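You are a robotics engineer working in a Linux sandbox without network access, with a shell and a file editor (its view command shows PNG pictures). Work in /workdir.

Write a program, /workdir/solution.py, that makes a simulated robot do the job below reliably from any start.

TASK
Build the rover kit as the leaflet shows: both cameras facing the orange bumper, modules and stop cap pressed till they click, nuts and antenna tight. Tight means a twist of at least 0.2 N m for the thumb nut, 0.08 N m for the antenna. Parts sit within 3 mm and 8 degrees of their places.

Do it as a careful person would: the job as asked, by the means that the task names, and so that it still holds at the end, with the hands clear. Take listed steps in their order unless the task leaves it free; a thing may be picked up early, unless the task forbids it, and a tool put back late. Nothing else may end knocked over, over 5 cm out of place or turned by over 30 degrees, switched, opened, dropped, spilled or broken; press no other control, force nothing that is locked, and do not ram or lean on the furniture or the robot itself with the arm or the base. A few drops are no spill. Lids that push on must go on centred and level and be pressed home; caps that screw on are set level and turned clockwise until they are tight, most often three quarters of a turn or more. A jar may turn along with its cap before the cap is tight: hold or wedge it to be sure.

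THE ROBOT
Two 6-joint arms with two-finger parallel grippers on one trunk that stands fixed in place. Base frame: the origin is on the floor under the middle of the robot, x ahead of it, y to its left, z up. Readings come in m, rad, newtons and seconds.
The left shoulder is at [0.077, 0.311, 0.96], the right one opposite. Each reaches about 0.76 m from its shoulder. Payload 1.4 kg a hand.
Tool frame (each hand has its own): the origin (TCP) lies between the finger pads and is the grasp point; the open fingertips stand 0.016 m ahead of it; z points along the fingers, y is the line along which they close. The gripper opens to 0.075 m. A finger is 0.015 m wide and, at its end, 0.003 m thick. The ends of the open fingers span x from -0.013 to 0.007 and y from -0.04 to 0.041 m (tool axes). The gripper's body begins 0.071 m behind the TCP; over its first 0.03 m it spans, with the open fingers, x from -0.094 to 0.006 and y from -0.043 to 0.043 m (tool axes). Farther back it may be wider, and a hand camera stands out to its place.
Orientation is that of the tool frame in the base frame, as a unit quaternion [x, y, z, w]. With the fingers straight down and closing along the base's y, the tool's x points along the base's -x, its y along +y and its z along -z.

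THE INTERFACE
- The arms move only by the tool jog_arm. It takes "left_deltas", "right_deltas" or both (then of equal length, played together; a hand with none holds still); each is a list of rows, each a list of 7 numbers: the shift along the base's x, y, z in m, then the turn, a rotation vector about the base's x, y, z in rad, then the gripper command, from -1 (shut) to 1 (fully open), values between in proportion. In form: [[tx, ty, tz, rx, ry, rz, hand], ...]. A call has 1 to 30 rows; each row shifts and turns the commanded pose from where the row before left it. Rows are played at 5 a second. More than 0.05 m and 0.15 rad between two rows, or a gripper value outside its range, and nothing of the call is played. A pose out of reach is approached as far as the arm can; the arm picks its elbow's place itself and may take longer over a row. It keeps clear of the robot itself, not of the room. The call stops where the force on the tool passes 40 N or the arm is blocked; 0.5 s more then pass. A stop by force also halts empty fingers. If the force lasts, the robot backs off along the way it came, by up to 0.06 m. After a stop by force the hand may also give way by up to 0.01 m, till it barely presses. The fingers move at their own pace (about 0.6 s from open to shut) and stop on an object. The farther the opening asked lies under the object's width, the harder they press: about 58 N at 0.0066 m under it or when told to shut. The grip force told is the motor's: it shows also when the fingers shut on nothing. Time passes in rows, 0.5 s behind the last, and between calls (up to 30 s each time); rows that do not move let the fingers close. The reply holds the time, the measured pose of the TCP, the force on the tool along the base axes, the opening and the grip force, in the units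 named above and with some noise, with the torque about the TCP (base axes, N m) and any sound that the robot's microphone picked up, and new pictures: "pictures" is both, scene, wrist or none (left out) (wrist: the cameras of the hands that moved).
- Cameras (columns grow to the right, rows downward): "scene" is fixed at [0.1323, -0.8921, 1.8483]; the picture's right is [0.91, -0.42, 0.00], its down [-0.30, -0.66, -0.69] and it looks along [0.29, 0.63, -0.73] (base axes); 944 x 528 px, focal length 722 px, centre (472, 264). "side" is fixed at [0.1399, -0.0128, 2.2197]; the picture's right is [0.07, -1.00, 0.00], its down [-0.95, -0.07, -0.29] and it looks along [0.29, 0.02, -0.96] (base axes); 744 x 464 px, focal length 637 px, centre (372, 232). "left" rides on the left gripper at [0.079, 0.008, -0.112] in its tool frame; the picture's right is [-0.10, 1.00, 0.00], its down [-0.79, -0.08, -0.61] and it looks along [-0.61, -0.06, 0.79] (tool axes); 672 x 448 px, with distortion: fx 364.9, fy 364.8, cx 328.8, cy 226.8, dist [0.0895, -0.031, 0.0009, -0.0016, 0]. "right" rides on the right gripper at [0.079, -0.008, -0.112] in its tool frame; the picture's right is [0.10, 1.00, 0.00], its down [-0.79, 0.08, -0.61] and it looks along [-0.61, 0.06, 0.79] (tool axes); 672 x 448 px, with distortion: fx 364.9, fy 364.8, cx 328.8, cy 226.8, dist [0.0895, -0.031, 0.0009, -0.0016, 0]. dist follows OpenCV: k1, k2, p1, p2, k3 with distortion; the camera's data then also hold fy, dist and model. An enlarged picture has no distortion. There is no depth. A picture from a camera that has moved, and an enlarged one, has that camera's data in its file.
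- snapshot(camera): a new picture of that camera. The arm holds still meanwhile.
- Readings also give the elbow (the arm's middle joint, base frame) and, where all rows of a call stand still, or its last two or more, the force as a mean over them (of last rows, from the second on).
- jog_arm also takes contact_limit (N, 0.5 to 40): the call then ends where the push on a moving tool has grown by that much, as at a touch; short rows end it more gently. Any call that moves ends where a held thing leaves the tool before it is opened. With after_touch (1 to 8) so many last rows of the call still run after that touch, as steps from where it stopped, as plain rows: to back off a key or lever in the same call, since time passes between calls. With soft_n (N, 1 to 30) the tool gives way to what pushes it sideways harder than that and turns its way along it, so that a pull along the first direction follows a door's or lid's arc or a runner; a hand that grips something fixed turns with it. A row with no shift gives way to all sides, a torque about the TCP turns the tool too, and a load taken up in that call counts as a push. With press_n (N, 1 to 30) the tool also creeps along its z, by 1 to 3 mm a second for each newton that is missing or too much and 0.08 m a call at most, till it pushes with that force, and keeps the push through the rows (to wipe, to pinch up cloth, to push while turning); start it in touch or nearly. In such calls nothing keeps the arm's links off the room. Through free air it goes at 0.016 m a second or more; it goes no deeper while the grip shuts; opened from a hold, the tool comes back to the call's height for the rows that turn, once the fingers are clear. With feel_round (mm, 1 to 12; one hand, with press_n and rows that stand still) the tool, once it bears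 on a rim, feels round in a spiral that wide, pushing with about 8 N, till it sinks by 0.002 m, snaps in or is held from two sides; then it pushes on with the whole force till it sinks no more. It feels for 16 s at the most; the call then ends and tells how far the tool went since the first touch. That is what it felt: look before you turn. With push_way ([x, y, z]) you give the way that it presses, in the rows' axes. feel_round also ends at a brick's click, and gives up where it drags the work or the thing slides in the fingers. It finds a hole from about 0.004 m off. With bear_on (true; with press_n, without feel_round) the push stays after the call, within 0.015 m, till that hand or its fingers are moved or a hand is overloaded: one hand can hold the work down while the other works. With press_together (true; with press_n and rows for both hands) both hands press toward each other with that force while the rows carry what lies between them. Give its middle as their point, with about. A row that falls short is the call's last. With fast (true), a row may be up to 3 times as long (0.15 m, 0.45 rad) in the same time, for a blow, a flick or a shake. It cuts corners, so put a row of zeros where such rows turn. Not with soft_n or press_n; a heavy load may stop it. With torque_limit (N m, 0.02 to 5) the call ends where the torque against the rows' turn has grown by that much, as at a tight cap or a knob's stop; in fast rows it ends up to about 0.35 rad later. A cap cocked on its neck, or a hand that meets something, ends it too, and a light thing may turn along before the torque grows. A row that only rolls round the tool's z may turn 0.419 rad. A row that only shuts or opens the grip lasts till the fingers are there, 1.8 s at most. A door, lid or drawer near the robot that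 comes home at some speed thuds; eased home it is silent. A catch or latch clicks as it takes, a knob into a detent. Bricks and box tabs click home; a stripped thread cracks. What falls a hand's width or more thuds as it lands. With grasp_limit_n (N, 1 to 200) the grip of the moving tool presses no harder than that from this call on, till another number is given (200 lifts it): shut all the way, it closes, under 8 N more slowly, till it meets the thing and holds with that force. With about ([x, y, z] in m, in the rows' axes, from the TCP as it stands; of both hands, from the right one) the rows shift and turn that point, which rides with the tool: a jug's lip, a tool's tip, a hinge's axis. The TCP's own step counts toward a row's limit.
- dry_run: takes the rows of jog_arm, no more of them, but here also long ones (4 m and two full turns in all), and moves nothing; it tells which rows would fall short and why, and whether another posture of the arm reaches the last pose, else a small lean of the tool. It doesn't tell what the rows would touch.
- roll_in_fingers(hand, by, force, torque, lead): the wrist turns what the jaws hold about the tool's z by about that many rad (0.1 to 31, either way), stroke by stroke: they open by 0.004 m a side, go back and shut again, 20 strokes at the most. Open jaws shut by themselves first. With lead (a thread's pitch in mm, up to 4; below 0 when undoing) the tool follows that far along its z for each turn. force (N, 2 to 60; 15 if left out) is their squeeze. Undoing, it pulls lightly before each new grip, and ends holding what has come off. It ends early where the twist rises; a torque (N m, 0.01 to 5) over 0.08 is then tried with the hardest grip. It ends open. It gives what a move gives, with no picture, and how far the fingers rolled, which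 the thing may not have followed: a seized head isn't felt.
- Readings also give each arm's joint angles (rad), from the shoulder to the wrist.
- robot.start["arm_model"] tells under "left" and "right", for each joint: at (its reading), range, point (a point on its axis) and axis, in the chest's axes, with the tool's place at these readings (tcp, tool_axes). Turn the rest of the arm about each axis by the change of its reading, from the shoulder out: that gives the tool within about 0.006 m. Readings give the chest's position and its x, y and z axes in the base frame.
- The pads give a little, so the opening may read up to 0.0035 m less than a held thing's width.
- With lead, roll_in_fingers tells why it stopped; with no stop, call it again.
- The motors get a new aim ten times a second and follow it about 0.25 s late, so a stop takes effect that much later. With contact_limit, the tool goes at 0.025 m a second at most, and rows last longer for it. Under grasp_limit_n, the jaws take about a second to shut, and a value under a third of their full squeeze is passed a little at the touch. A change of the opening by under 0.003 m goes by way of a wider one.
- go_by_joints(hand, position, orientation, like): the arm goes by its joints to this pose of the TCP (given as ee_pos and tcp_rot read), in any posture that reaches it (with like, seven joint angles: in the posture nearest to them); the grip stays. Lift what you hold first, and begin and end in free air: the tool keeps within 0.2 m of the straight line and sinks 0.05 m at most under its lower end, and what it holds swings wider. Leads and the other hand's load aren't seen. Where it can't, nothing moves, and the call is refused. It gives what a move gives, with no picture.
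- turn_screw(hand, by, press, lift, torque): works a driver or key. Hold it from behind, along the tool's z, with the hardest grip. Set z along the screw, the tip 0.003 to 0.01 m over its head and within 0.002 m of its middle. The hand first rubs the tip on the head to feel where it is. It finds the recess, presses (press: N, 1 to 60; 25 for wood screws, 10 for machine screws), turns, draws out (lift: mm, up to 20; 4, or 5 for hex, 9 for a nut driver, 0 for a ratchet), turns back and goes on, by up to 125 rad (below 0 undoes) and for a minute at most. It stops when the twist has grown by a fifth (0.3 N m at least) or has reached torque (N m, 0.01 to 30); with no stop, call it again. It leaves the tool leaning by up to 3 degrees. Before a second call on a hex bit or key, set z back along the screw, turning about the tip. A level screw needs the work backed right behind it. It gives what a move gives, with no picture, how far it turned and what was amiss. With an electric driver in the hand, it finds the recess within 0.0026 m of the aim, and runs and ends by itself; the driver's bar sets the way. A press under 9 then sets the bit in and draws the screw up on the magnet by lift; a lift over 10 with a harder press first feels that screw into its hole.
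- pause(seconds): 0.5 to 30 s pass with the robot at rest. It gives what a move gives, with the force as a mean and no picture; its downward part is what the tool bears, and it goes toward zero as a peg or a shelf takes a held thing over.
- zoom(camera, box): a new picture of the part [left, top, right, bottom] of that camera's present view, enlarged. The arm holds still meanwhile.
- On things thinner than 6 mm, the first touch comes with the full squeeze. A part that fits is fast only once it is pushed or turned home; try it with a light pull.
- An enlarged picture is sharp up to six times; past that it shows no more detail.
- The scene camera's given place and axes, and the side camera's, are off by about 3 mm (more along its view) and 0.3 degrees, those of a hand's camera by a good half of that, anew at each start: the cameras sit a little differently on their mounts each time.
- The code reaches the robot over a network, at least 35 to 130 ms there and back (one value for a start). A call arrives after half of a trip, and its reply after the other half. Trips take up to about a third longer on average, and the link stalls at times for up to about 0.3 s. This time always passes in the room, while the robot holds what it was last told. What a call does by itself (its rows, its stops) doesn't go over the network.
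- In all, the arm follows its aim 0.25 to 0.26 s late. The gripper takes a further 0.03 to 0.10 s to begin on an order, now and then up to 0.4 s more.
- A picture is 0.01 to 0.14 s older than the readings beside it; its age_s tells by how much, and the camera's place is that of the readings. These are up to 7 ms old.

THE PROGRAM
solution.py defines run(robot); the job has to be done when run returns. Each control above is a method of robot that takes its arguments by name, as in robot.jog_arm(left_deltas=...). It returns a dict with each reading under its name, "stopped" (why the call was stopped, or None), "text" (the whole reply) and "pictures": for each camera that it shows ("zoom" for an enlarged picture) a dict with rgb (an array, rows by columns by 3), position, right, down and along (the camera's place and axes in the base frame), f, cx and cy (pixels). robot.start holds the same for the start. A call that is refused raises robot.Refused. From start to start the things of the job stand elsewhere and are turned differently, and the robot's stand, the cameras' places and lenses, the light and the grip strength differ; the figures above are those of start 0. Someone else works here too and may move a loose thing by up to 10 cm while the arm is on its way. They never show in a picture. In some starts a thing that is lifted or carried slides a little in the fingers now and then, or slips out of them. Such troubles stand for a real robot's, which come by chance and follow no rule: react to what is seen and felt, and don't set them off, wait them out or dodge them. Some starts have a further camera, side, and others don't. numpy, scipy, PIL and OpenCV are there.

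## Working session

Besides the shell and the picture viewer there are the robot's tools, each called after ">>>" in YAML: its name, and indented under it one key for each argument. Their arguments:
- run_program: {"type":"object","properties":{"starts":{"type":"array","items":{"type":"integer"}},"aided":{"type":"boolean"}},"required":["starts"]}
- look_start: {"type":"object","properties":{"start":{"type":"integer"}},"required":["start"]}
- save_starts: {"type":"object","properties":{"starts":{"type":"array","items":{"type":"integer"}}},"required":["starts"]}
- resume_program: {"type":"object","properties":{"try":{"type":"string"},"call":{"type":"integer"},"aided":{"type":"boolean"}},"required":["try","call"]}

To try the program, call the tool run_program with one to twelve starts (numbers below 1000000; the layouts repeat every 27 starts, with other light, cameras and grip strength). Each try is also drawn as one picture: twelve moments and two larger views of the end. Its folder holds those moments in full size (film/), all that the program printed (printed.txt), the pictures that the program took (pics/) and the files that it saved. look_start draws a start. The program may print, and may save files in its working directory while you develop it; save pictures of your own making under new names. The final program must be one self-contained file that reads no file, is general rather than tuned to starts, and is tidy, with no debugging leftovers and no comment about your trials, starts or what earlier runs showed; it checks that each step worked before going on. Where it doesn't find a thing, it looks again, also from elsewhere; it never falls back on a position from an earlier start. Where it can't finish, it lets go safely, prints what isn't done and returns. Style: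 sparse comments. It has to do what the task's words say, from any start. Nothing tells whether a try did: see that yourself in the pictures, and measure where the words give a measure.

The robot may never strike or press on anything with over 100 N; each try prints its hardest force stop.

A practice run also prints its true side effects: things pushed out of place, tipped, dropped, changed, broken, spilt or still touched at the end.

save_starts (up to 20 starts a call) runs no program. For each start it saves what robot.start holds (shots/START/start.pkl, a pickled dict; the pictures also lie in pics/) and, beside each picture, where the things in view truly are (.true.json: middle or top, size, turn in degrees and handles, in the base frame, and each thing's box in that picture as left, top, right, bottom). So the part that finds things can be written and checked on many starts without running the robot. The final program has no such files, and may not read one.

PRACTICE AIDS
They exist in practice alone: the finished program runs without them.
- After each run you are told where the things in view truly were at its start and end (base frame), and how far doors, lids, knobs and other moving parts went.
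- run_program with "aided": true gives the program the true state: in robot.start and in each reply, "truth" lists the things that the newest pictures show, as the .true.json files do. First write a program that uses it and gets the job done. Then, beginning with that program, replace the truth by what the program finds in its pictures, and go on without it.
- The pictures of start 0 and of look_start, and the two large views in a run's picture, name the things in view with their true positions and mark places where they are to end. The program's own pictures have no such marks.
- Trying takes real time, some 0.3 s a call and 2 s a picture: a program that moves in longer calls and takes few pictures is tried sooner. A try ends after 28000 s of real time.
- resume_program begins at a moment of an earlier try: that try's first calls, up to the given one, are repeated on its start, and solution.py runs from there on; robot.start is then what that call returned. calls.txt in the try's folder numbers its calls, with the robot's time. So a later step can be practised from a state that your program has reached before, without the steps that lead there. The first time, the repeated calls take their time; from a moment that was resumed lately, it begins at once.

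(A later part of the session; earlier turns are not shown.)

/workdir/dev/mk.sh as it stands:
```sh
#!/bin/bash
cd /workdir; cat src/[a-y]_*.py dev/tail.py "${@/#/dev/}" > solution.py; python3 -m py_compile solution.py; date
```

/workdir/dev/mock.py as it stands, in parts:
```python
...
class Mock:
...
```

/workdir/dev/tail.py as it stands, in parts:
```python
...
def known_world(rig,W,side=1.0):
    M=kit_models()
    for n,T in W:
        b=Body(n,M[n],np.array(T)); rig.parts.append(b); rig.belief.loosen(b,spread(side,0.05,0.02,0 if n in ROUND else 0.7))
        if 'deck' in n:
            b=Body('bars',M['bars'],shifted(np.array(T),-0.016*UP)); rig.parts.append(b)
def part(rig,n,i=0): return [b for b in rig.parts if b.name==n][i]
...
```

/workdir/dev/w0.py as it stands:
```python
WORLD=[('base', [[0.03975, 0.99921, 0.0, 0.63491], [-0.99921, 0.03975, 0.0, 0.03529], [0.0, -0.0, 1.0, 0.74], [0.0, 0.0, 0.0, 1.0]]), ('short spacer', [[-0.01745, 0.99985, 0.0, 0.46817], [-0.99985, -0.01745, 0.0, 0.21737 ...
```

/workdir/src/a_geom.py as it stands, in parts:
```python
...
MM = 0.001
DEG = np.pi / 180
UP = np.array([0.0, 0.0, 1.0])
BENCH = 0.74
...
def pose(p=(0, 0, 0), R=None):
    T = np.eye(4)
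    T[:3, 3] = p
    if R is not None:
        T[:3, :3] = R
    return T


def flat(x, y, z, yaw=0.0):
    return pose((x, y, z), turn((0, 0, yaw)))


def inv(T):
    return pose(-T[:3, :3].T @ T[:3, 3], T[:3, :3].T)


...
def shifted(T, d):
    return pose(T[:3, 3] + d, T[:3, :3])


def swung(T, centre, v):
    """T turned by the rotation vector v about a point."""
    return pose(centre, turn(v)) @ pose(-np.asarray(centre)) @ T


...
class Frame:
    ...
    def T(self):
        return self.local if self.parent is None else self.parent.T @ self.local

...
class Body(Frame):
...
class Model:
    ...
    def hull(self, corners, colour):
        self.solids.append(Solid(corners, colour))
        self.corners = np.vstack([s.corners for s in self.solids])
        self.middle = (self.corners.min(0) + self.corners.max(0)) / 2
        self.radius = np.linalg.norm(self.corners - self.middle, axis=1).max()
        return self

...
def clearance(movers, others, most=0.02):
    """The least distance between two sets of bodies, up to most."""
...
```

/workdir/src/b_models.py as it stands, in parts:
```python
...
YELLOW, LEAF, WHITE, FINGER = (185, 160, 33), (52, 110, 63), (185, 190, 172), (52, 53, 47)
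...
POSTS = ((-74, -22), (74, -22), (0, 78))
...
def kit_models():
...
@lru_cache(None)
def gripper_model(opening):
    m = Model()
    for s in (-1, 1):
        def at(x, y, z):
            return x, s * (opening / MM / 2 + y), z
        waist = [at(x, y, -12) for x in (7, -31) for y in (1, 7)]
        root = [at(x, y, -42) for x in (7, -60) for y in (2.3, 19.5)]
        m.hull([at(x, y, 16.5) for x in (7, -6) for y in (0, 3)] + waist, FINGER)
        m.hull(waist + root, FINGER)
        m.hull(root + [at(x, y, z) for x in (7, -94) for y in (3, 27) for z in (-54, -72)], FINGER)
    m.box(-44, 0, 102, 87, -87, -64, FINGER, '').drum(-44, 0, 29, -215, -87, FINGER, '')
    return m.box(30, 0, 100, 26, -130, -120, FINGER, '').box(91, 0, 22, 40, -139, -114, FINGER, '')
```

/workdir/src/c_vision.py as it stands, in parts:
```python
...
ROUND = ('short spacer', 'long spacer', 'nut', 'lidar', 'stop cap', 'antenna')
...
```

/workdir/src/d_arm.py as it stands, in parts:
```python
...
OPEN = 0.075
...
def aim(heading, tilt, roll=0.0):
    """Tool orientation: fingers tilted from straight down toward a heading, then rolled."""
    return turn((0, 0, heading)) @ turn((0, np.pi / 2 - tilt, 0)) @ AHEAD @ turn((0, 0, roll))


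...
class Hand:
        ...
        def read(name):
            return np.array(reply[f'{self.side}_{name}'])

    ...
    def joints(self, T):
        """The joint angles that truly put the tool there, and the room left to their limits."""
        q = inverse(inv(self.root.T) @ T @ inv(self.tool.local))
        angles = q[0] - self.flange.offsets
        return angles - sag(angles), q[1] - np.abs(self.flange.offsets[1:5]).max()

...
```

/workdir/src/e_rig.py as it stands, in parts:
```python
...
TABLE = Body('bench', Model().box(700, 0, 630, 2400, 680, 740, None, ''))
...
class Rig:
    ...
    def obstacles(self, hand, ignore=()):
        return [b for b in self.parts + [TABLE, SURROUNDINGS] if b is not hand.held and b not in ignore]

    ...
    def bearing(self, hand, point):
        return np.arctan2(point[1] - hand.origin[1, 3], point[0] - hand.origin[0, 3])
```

```bash
cd /workdir; python3 - <<'E'
import re
p='src/b_models.py'; s=open(p).read()
s=s.replace('def gripper_model(opening):','def gripper_model(opening, tips=True):')
s=s.replace("        m.hull([at(x, y, 16.5) for x in (7, -6) for y in (0, 3)] + waist, FINGER)\n","        if tips:\n            m.hull([at(x, y, 16.5) for x in (7, -6) for y in (0, 3)] + waist, FINGER)\n")
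open(p,'w').write(s)
E
cat > src/f_grips.py <<'E'
# ---------------------------------------------------------------- grips and seats

TIP = np.array([7, 0, 16]) * MM
TILTS = np.radians(np.arange(20, 71, 4))

# where the fingertips go on each part (x, y, z in mm), its width there, and the tool's heading on it
GRIPS = {
    'battery': [((0, 0, 13), 70, 90)],
    'driver': [((0, 0, 3), 50, 90)],
    'short spacer': [((0, 0, 18), 18, 90)],
    'long spacer': [((0, 0, 26), 18, 90)],
    'plywood deck': [((x, y, 7), 3, 90) for x in (-40.5, 40.5) for y in (6, 14)],
    'stereo camera': [((x, 0, 6), 24, h) for x in (0, -15, 15) for h in (0, 180)],
    'computer': [((x, 0, 14.5), 50, h) for x in (0, -15, 15) for h in (0, 180)],
    'top deck': [((0, -40, 7), 28, h) for h in (90, 70, 110, 50, 130)],
    'nut': [((0, 0, 3.5), 26, 90)],
    'lidar': [((0, 0, 5), 54, 90)],
    'stop cap': [((0, 0, 8), 30, 90)],
    'mast': [((0, 0, 85), 40, 90), ((0, 0, 85), 22, 0), ((0, 0, 85), 22, 180)] + [((0, 0, 24), 14, h) for h in (90, 0, 180)],
    'antenna': [((0, 0, 12), 16, 90)],
}

# the part that carries it, its places there (mm), and how far above them it begins to go on
SEATS = {
    'driver': ('base', [(0, 30, 50)], 6.5),
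    'battery': ('base', [(0, -35, 48.3)], 10.2),
    'short spacer': ('base', [(x, y, 48.3) for x, y in POSTS], 111.7),
    'plywood deck': ('base', [(0, 0, 84.3)], 75.7),
    'stereo camera': ('plywood deck', [(0, -63.8, 5)], 7),
    'computer': ('plywood deck', [(0, 20, 4.7)], 12),
    'long spacer': ('base', [(x, y, 89.3) for x, y in POSTS], 70.7),
    'top deck': ('base', [(0, 0, 139.3)], 20.7),
    'nut': ('base', [(x, y, 144.3) for x, y in POSTS], 15.7),
    'stop cap': ('top deck', [(0, 26, 4.7)], 7.3),
    'lidar': ('top deck', [(0, -40, 4.7)], 11),
    'antenna': ('top deck', [(46, 40, 5)], 11),
    'mast': ('top deck', [(-46, 40, 4.7)], 17.7),
}


def hold_for(point, heading, tilt):
    """A part's pose in the tool's frame, with the fingertips just past a point of it."""
    R = aim(heading, tilt)
    return inv(pose((np.array(point) + 3 * np.array([np.cos(heading), np.sin(heading), 0])) * MM - R @ TIP, R))


def heading_of(T):
    return np.arctan2(-T[0, 1], T[1, 1])


def opening(width):
    return min(OPEN, width + 14 * MM)


class Planner(Rig):
    def ease(self, hand, T, width, part, enough=0.0):
        """Up to 1: how much room the joints, the fingertips and the rest of the arm have there."""
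        ease = min(1.0, hand.joints(T)[1] / 0.35)
        others = self.obstacles(hand, [part])
        for tips, room in ((False, 12 * MM), (True, 3 * MM)):
            if ease > enough:
                ease = min(ease, clearance([Body('gripper', gripper_model(round(width, 3), tips), T)], others, room) / room)
        return ease

    def stance(self, hand, part, hold, T, rise, width, enough=0.0):
        """The easiest tool pose at which the held part stands at T, and can rise from there."""
        poses = [T @ inv(hold)]
        if part.name in ROUND:
            swing = self.bearing(hand, T[:3, 3]) - heading_of(poses[0])
            poses = [swung(poses[0], T[:3, 3], (swing + a * DEG) * UP) for a in (0, 12, -12, 24, -24, 36, -36, 50, -50, 65, -65)]
        best = enough, None
        for G in poses:
            ease = 1.0
            for z in (rise, 0, rise / 2):
                ease = min(ease, self.ease(hand, shifted(G, z * UP), width, part, best[0])) if ease > best[0] else ease
            if ease > best[0] + 0.02 * (best[1] is not None):
                best = ease, G
            if best[0] > 0.97:
                break
        return best

    def plan(self, part, goal, rise, hands=None):
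        """The best way to carry a part there: ease, hand, the tool's pose at the part, and the width gripped."""
        best = 0.1, None, None, None
        for hand in hands or self.hands:
            for point, width, heading in GRIPS[part.name]:
                for tilt in sorted(TILTS, key=lambda t: abs(t - 42 * DEG)):
                    hold, wide = hold_for(point, heading * DEG, tilt), opening(width * MM)
                    if best[0] > 0.97 or clearance([Body('gripper', gripper_model(round(wide, 3)), inv(hold))], [Body('', part.model)]) < 0.001:
                        continue
                    there, G = self.stance(hand, part, hold, goal, rise, min(wide, (width + 8) * MM), best[0] + 0.02)
                    if G is not None:
                        here, G = self.stance(hand, part, hold, part.T, 0.025, wide, best[0] + 0.02)
                    if G is not None:
                        best = min(here, there), hand, G, width * MM
        return best
E
cat > dev/t14.py <<'E'
import sys
exec(open('/workdir/dev/mock.py').read().split("if __name__")[0])
s=int(sys.argv[1]); exec(open(f'/workdir/dev/w{s}.py').read())
def tilt_of(T): return np.arccos(-T[2,2])/DEG
for dl in map(float,sys.argv[2:]):
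    rig=Planner(Mock(s)); known_world(rig,WORLD); base=part(rig,'base'); rack=part(rig,'rack')
    base.local=flat(rack.T[0,3]+0.137,0.04,BENCH,(dl-90)*DEG)
    out=[]; t=time.time()
    cpu=part(rig,'computer')
    for name,(host,places,entry) in SEATS.items():
        H=part(rig,host)
        for i,p in enumerate(places):
            b=part(rig,name,i); goal=H.T@pose(np.array(p)*MM)
            if name=='computer': b.local=flat(0.55,0.38,BENCH,-20*DEG)
            if name=='nut':
                o=''
                for h in rig.hands:
                    rr=[]
                    for tl in (40,44,48,52):
                        G=goal@inv(hold_for((0,0,3.5),np.pi/2,tl*DEG)); sw=rig.bearing(h,goal[:3,3])-heading_of(G)
                        ok=[a for a in range(-90,91,5) if min(rig.ease(h,shifted(swung(G,goal[:3,3],(sw+a*DEG)*UP),z*UP),0.034,b,0.3) for z in (0,0.012))>0.4]
                        rr.append((len(ok)*5,tl))
                    o+=h.side[0]+'%d@%d'%max(rr)
                out.append('nut '+o)
            else:
                e,h,G,w=rig.plan(b,goal,entry*MM+0.008)
                out.append('%s %s'%(name[:4],'%.1f%s%d'%(e,h.side[0],tilt_of(G)) if h else '--'))
            b.local=goal
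    print(dl,'|'.join(out),'%.0fs'%(time.time()-t),flush=True)
E
dev/mk.sh w0.py; (python3 dev/t14.py 0 -60 -45 -30 -15 0 > /tmp/o1 &  python3 dev/t14.py 0 15 30 45 60 > /tmp/o2; wait); cat /tmp/o1 /tmp/o2
```

```text
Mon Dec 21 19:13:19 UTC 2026
-60.0 driv 0.9l44|batt 0.8l48|shor 0.8l48|shor 0.8l48|shor 0.8l56|plyw --|ster 1.0r48|comp --|long 0.8l48|long 0.8l44|long 0.8r48|top  --|nut l80@52r0@52|nut l145@52r125@52|nut l45@52r75@52|stop 1.0r48|lida 1.0r48|ante 1.0l44|mast 1.0l68 19s
-45.0 driv 0.9l44|batt 0.8l48|shor 0.8l48|shor 0.8l48|shor 0.8r52|plyw --|ster 1.0r40|comp --|long 0.8l44|long 0.8l44|long 0.8l68|top  1.0r56|nut l105@52r0@52|nut l135@52r135@52|nut l35@52r55@52|stop 1.0r48|lida 1.0r44|ante 1.0l44|mast 1.0l59 17s
-30.0 driv 0.9l44|batt 0.9l59|shor 0.8l48|shor 0.8l48|shor 0.8r64|plyw --|ster 1.0r40|comp --|long 0.8l59|long 0.8l44|long 0.8r56|top  1.0r56|nut l115@52r0@52|nut l125@52r135@52|nut l25@52r15@52|stop 1.0r48|lida 1.0r44|ante 1.0l48|mast 1.0l56 16s
-15.0 driv 0.9l44|batt 0.9l59|shor 0.8l48|shor 0.8l48|shor 0.8l56|plyw --|ster 1.0r40|comp --|long 0.8l44|long 0.8l44|long 0.8r68|top  1.0r48|nut l125@52r0@52|nut l115@52r125@52|nut l25@52r0@52|stop 1.0r52|lida 1.0r44|ante 1.0l52|mast 1.0l52 19s
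0.0 driv 0.9l44|batt 0.9l59|shor 0.8l48|shor 0.8l48|shor 0.8l56|plyw --|ster 1.0r48|comp --|long 0.8l44|long 0.8l44|long 0.8l64|top  1.0r48|nut l135@52r55@52|nut l90@52r115@52|nut l35@52r0@52|stop 1.0r52|lida 1.0r44|ante 1.0r59|mast 1.0l52 17s
15.0 driv 0.9l44|batt 0.9l59|shor 0.8l48|shor 0.8l48|shor 0.8l52|plyw --|ster --|comp 0.4l52|long 0.8l59|long 0.8l48|long 0.8l64|top  1.0r44|nut l145@52r75@52|nut l70@52r105@52|nut l55@52r0@52|stop 1.0r52|lida 1.0r44|ante 1.0r59|mast 1.0l56 24s
30.0 driv 0.4l52|batt 0.6l44|shor 0.8l48|shor 0.8l52|shor 0.8l48|plyw --|ster --|comp 0.7l44|long 0.8l44|long 0.8l52|long 0.8l59|top  1.0r44|nut l145@52r95@52|nut l45@52r95@52|nut l75@52r0@52|stop 1.0r52|lida 1.0r44|ante 1.0r68|mast 1.0l59 17s
45.0 driv --|batt --|shor 0.8l48|shor 0.8l52|shor 0.8l64|plyw --|ster --|comp 0.7l44|long 0.8l44|long 0.8r59|long 0.8l59|top  1.0r44|nut l145@52r105@52|nut l30@52r75@52|nut l85@52r0@52|stop 1.0r52|lida 1.0r44|ante 1.0l52|mast 1.0l44 17s
60.0 driv --|batt --|shor 0.8l48|shor 0.8r52|shor 0.8l64|plyw --|ster --|comp 0.7l44|long 0.8l44|long 0.8l59|long 0.9l68|top  1.0r44|nut l145@52r115@52|nut l5@52r55@52|nut l105@52r0@52|stop 1.0r52|lida 1.0r44|ante 1.0l52|mast 1.0l44 20s
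```

```bash
cd /workdir; cat > dev/t15.py <<'E'
exec(open('/workdir/dev/dv.py').read())
M=kit_models()
for point,w,h in GRIPS['plywood deck']:
  for t in (36,44,52):
    hold=hold_for(point,h*DEG,t*DEG)
    print(point,t,clearance([Body('g',gripper_model(0.017),inv(hold))],[Body('',M['plywood deck'])]), clearance([Body('g',gripper_model(0.011,False),shifted(inv(hold),0.0843*UP))],[Body('',M['base'])]))
E
python3 dev/t15.py
```

```text
(-40.5, 6, 7) 36 0.0018954915028125225 -0.002614014761921586
(-40.5, 6, 7) 44 0.0019403300998306642 -0.0022010011183327804
(-40.5, 6, 7) 52 0.0016527839674322338 -0.00015522596392635382
(-40.5, 14, 7) 36 0.001895491502812526 -0.002614014761921586
(-40.5, 14, 7) 44 0.0019403300998306642 -0.002682854942692839
(-40.5, 14, 7) 52 0.0019921692623371635 -0.002614014761921586
(40.5, 6, 7) 36 0.001895491502812526 -0.002614014761921586
(40.5, 6, 7) 44 0.0019403300998306642 -0.0022010011183327804
(40.5, 6, 7) 52 0.0016527839674322373 -0.00015522596392634645
(40.5, 14, 7) 36 0.001895491502812526 -0.002614014761921586
(40.5, 14, 7) 44 0.0019403300998306677 -0.002682854942692825
(40.5, 14, 7) 52 0.0019921692623371704 -0.002614014761921586
```

```bash
cd /workdir; cat > dev/t15.py <<'E'
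exec(open('/workdir/dev/dv.py').read())
M=kit_models()
for point in ((40.5,-2,7),(40.5,2,7),(40.5,6,7),(40.5,2,9)):
  for t in (44,48,52,54,56,58,60):
    hold=hold_for(point,90*DEG,t*DEG)
    print(point,t,'self %.1f'%(1000*clearance([Body('g',gripper_model(0.012),inv(hold))],[Body('',M['plywood deck'])])), 'post',[round(1000*clearance([Body('g',gripper_model(w,False),shifted(inv(hold),0.0843*UP))],[Body('',M['base'])]),1) for w in (0.003,0.007)],'bench %.1f'%(1000*clearance([Body('g',gripper_model(0.012,False),shifted(inv(hold),(0.6,0,0.756)))],[TABLE])))
E
python3 dev/t15.py; ls runs/005_start0/*.png runs/004_start0/*.png runs/007_start0/*.png
```

```text
(40.5, -2, 7) 44 self -1.6 post [np.float64(3.7), np.float64(2.4)] bench 20.0
(40.5, -2, 7) 48 self -2.1 post [np.float64(5.3), np.float64(3.6)] bench 20.0
(40.5, -2, 7) 52 self -2.1 post [np.float64(6.6), np.float64(4.9)] bench 20.0
(40.5, -2, 7) 54 self -2.1 post [np.float64(7.3), np.float64(5.6)] bench 20.0
(40.5, -2, 7) 56 self -2.1 post [np.float64(8.0), np.float64(6.3)] bench 16.9
(40.5, -2, 7) 58 self -2.1 post [np.float64(8.8), np.float64(6.8)] bench 11.3
(40.5, -2, 7) 60 self -2.1 post [np.float64(8.9), np.float64(6.9)] bench 5.7
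(40.5, 2, 7) 44 self 1.2 post [np.float64(2.7), np.float64(1.0)] bench 20.0
(40.5, 2, 7) 48 self 0.2 post [np.float64(3.7), np.float64(2.0)] bench 20.0
(40.5, 2, 7) 52 self -0.8 post [np.float64(4.5), np.float64(3.2)] bench 20.0
(40.5, 2, 7) 54 self -1.3 post [np.float64(5.6), np.float64(3.9)] bench 20.0
(40.5, 2, 7) 56 self -1.8 post [np.float64(6.3), np.float64(4.6)] bench 16.9
(40.5, 2, 7) 58 self -2.1 post [np.float64(7.0), np.float64(5.3)] bench 11.3
(40.5, 2, 7) 60 self -2.1 post [np.float64(7.8), np.float64(6.1)] bench 5.7
(40.5, 6, 7) 44 self 1.9 post [np.float64(1.2), np.float64(-0.5)] bench 20.0
(40.5, 6, 7) 48 self 2.0 post [np.float64(1.8), np.float64(0.4)] bench 20.0
(40.5, 6, 7) 52 self 1.7 post [np.float64(3.2), np.float64(1.5)] bench 20.0
(40.5, 6, 7) 54 self 1.0 post [np.float64(3.4), np.float64(2.2)] bench 20.0
(40.5, 6, 7) 56 self 0.4 post [np.float64(4.5), np.float64(2.8)] bench 16.9
(40.5, 6, 7) 58 self -0.2 post [np.float64(5.2), np.float64(3.5)] bench 11.3
(40.5, 6, 7) 60 self -0.9 post [np.float64(5.9), np.float64(4.2)] bench 5.7
(40.5, 2, 9) 44 self 2.6 post [np.float64(3.1), np.float64(1.7)] bench 20.0
(40.5, 2, 9) 48 self 1.7 post [np.float64(4.3), np.float64(2.7)] bench 20.0
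(40.5, 2, 9) 52 self 0.8 post [np.float64(5.6), np.float64(3.9)] bench 20.0
(40.5, 2, 9) 54 self 0.3 post [np.float64(6.2), np.float64(4.5)] bench 20.0
(40.5, 2, 9) 56 self -0.2 post [np.float64(6.9), np.float64(5.2)] bench 18.9
(40.5, 2, 9) 58 self -0.6 post [np.float64(7.6), np.float64(5.9)] bench 13.3
(40.5, 2, 9) 60 self -1.1 post [np.float64(8.3), np.float64(6.6)] bench 7.7
runs/004_start0/film.png
runs/004_start0/l_b.png
runs/004_start0/l_c.png
runs/004_start0/l_c_z.png
runs/004_start0/r_d.png
runs/004_start0/r_e.png
runs/004_start0/r_e_z.png
runs/004_start0/r_f.png
runs/004_start0/r_g.png
runs/004_start0/r_g_z.png
runs/004_start0/r_g_z2.png
runs/004_start0/scene_hand.png
runs/004_start0/scene_plywood_deck.png
runs/004_start0/scene_rover_base.png
runs/004_start0/scene_top_deck.png
runs/004_start0/side_hand.png
runs/004_start0/side_plywood_deck.png
runs/004_start0/side_rover_base.png
runs/004_start0/side_top_deck.png
runs/005_start0/film.png
runs/005_start0/l_a.png
runs/005_start0/l_b.png
runs/005_start0/l_c.png
runs/005_start0/l_d.png
runs/005_start0/s_c.png
runs/005_start0/s_d.png
runs/007_start0/film.png
runs/007_start0/l1.png
runs/007_start0/l1_0.png
runs/007_start0/l2.png
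runs/007_start0/l2_0.png
runs/007_start0/l3.png
runs/007_start0/l3_0.png
runs/007_start0/r1.png
runs/007_start0/r1_0.png
runs/007_start0/r1_1.png
runs/007_start0/r1_2.png
runs/007_start0/r2.png
runs/007_start0/r2_0.png
runs/007_start0/r3.png
runs/007_start0/r3_0.png
```

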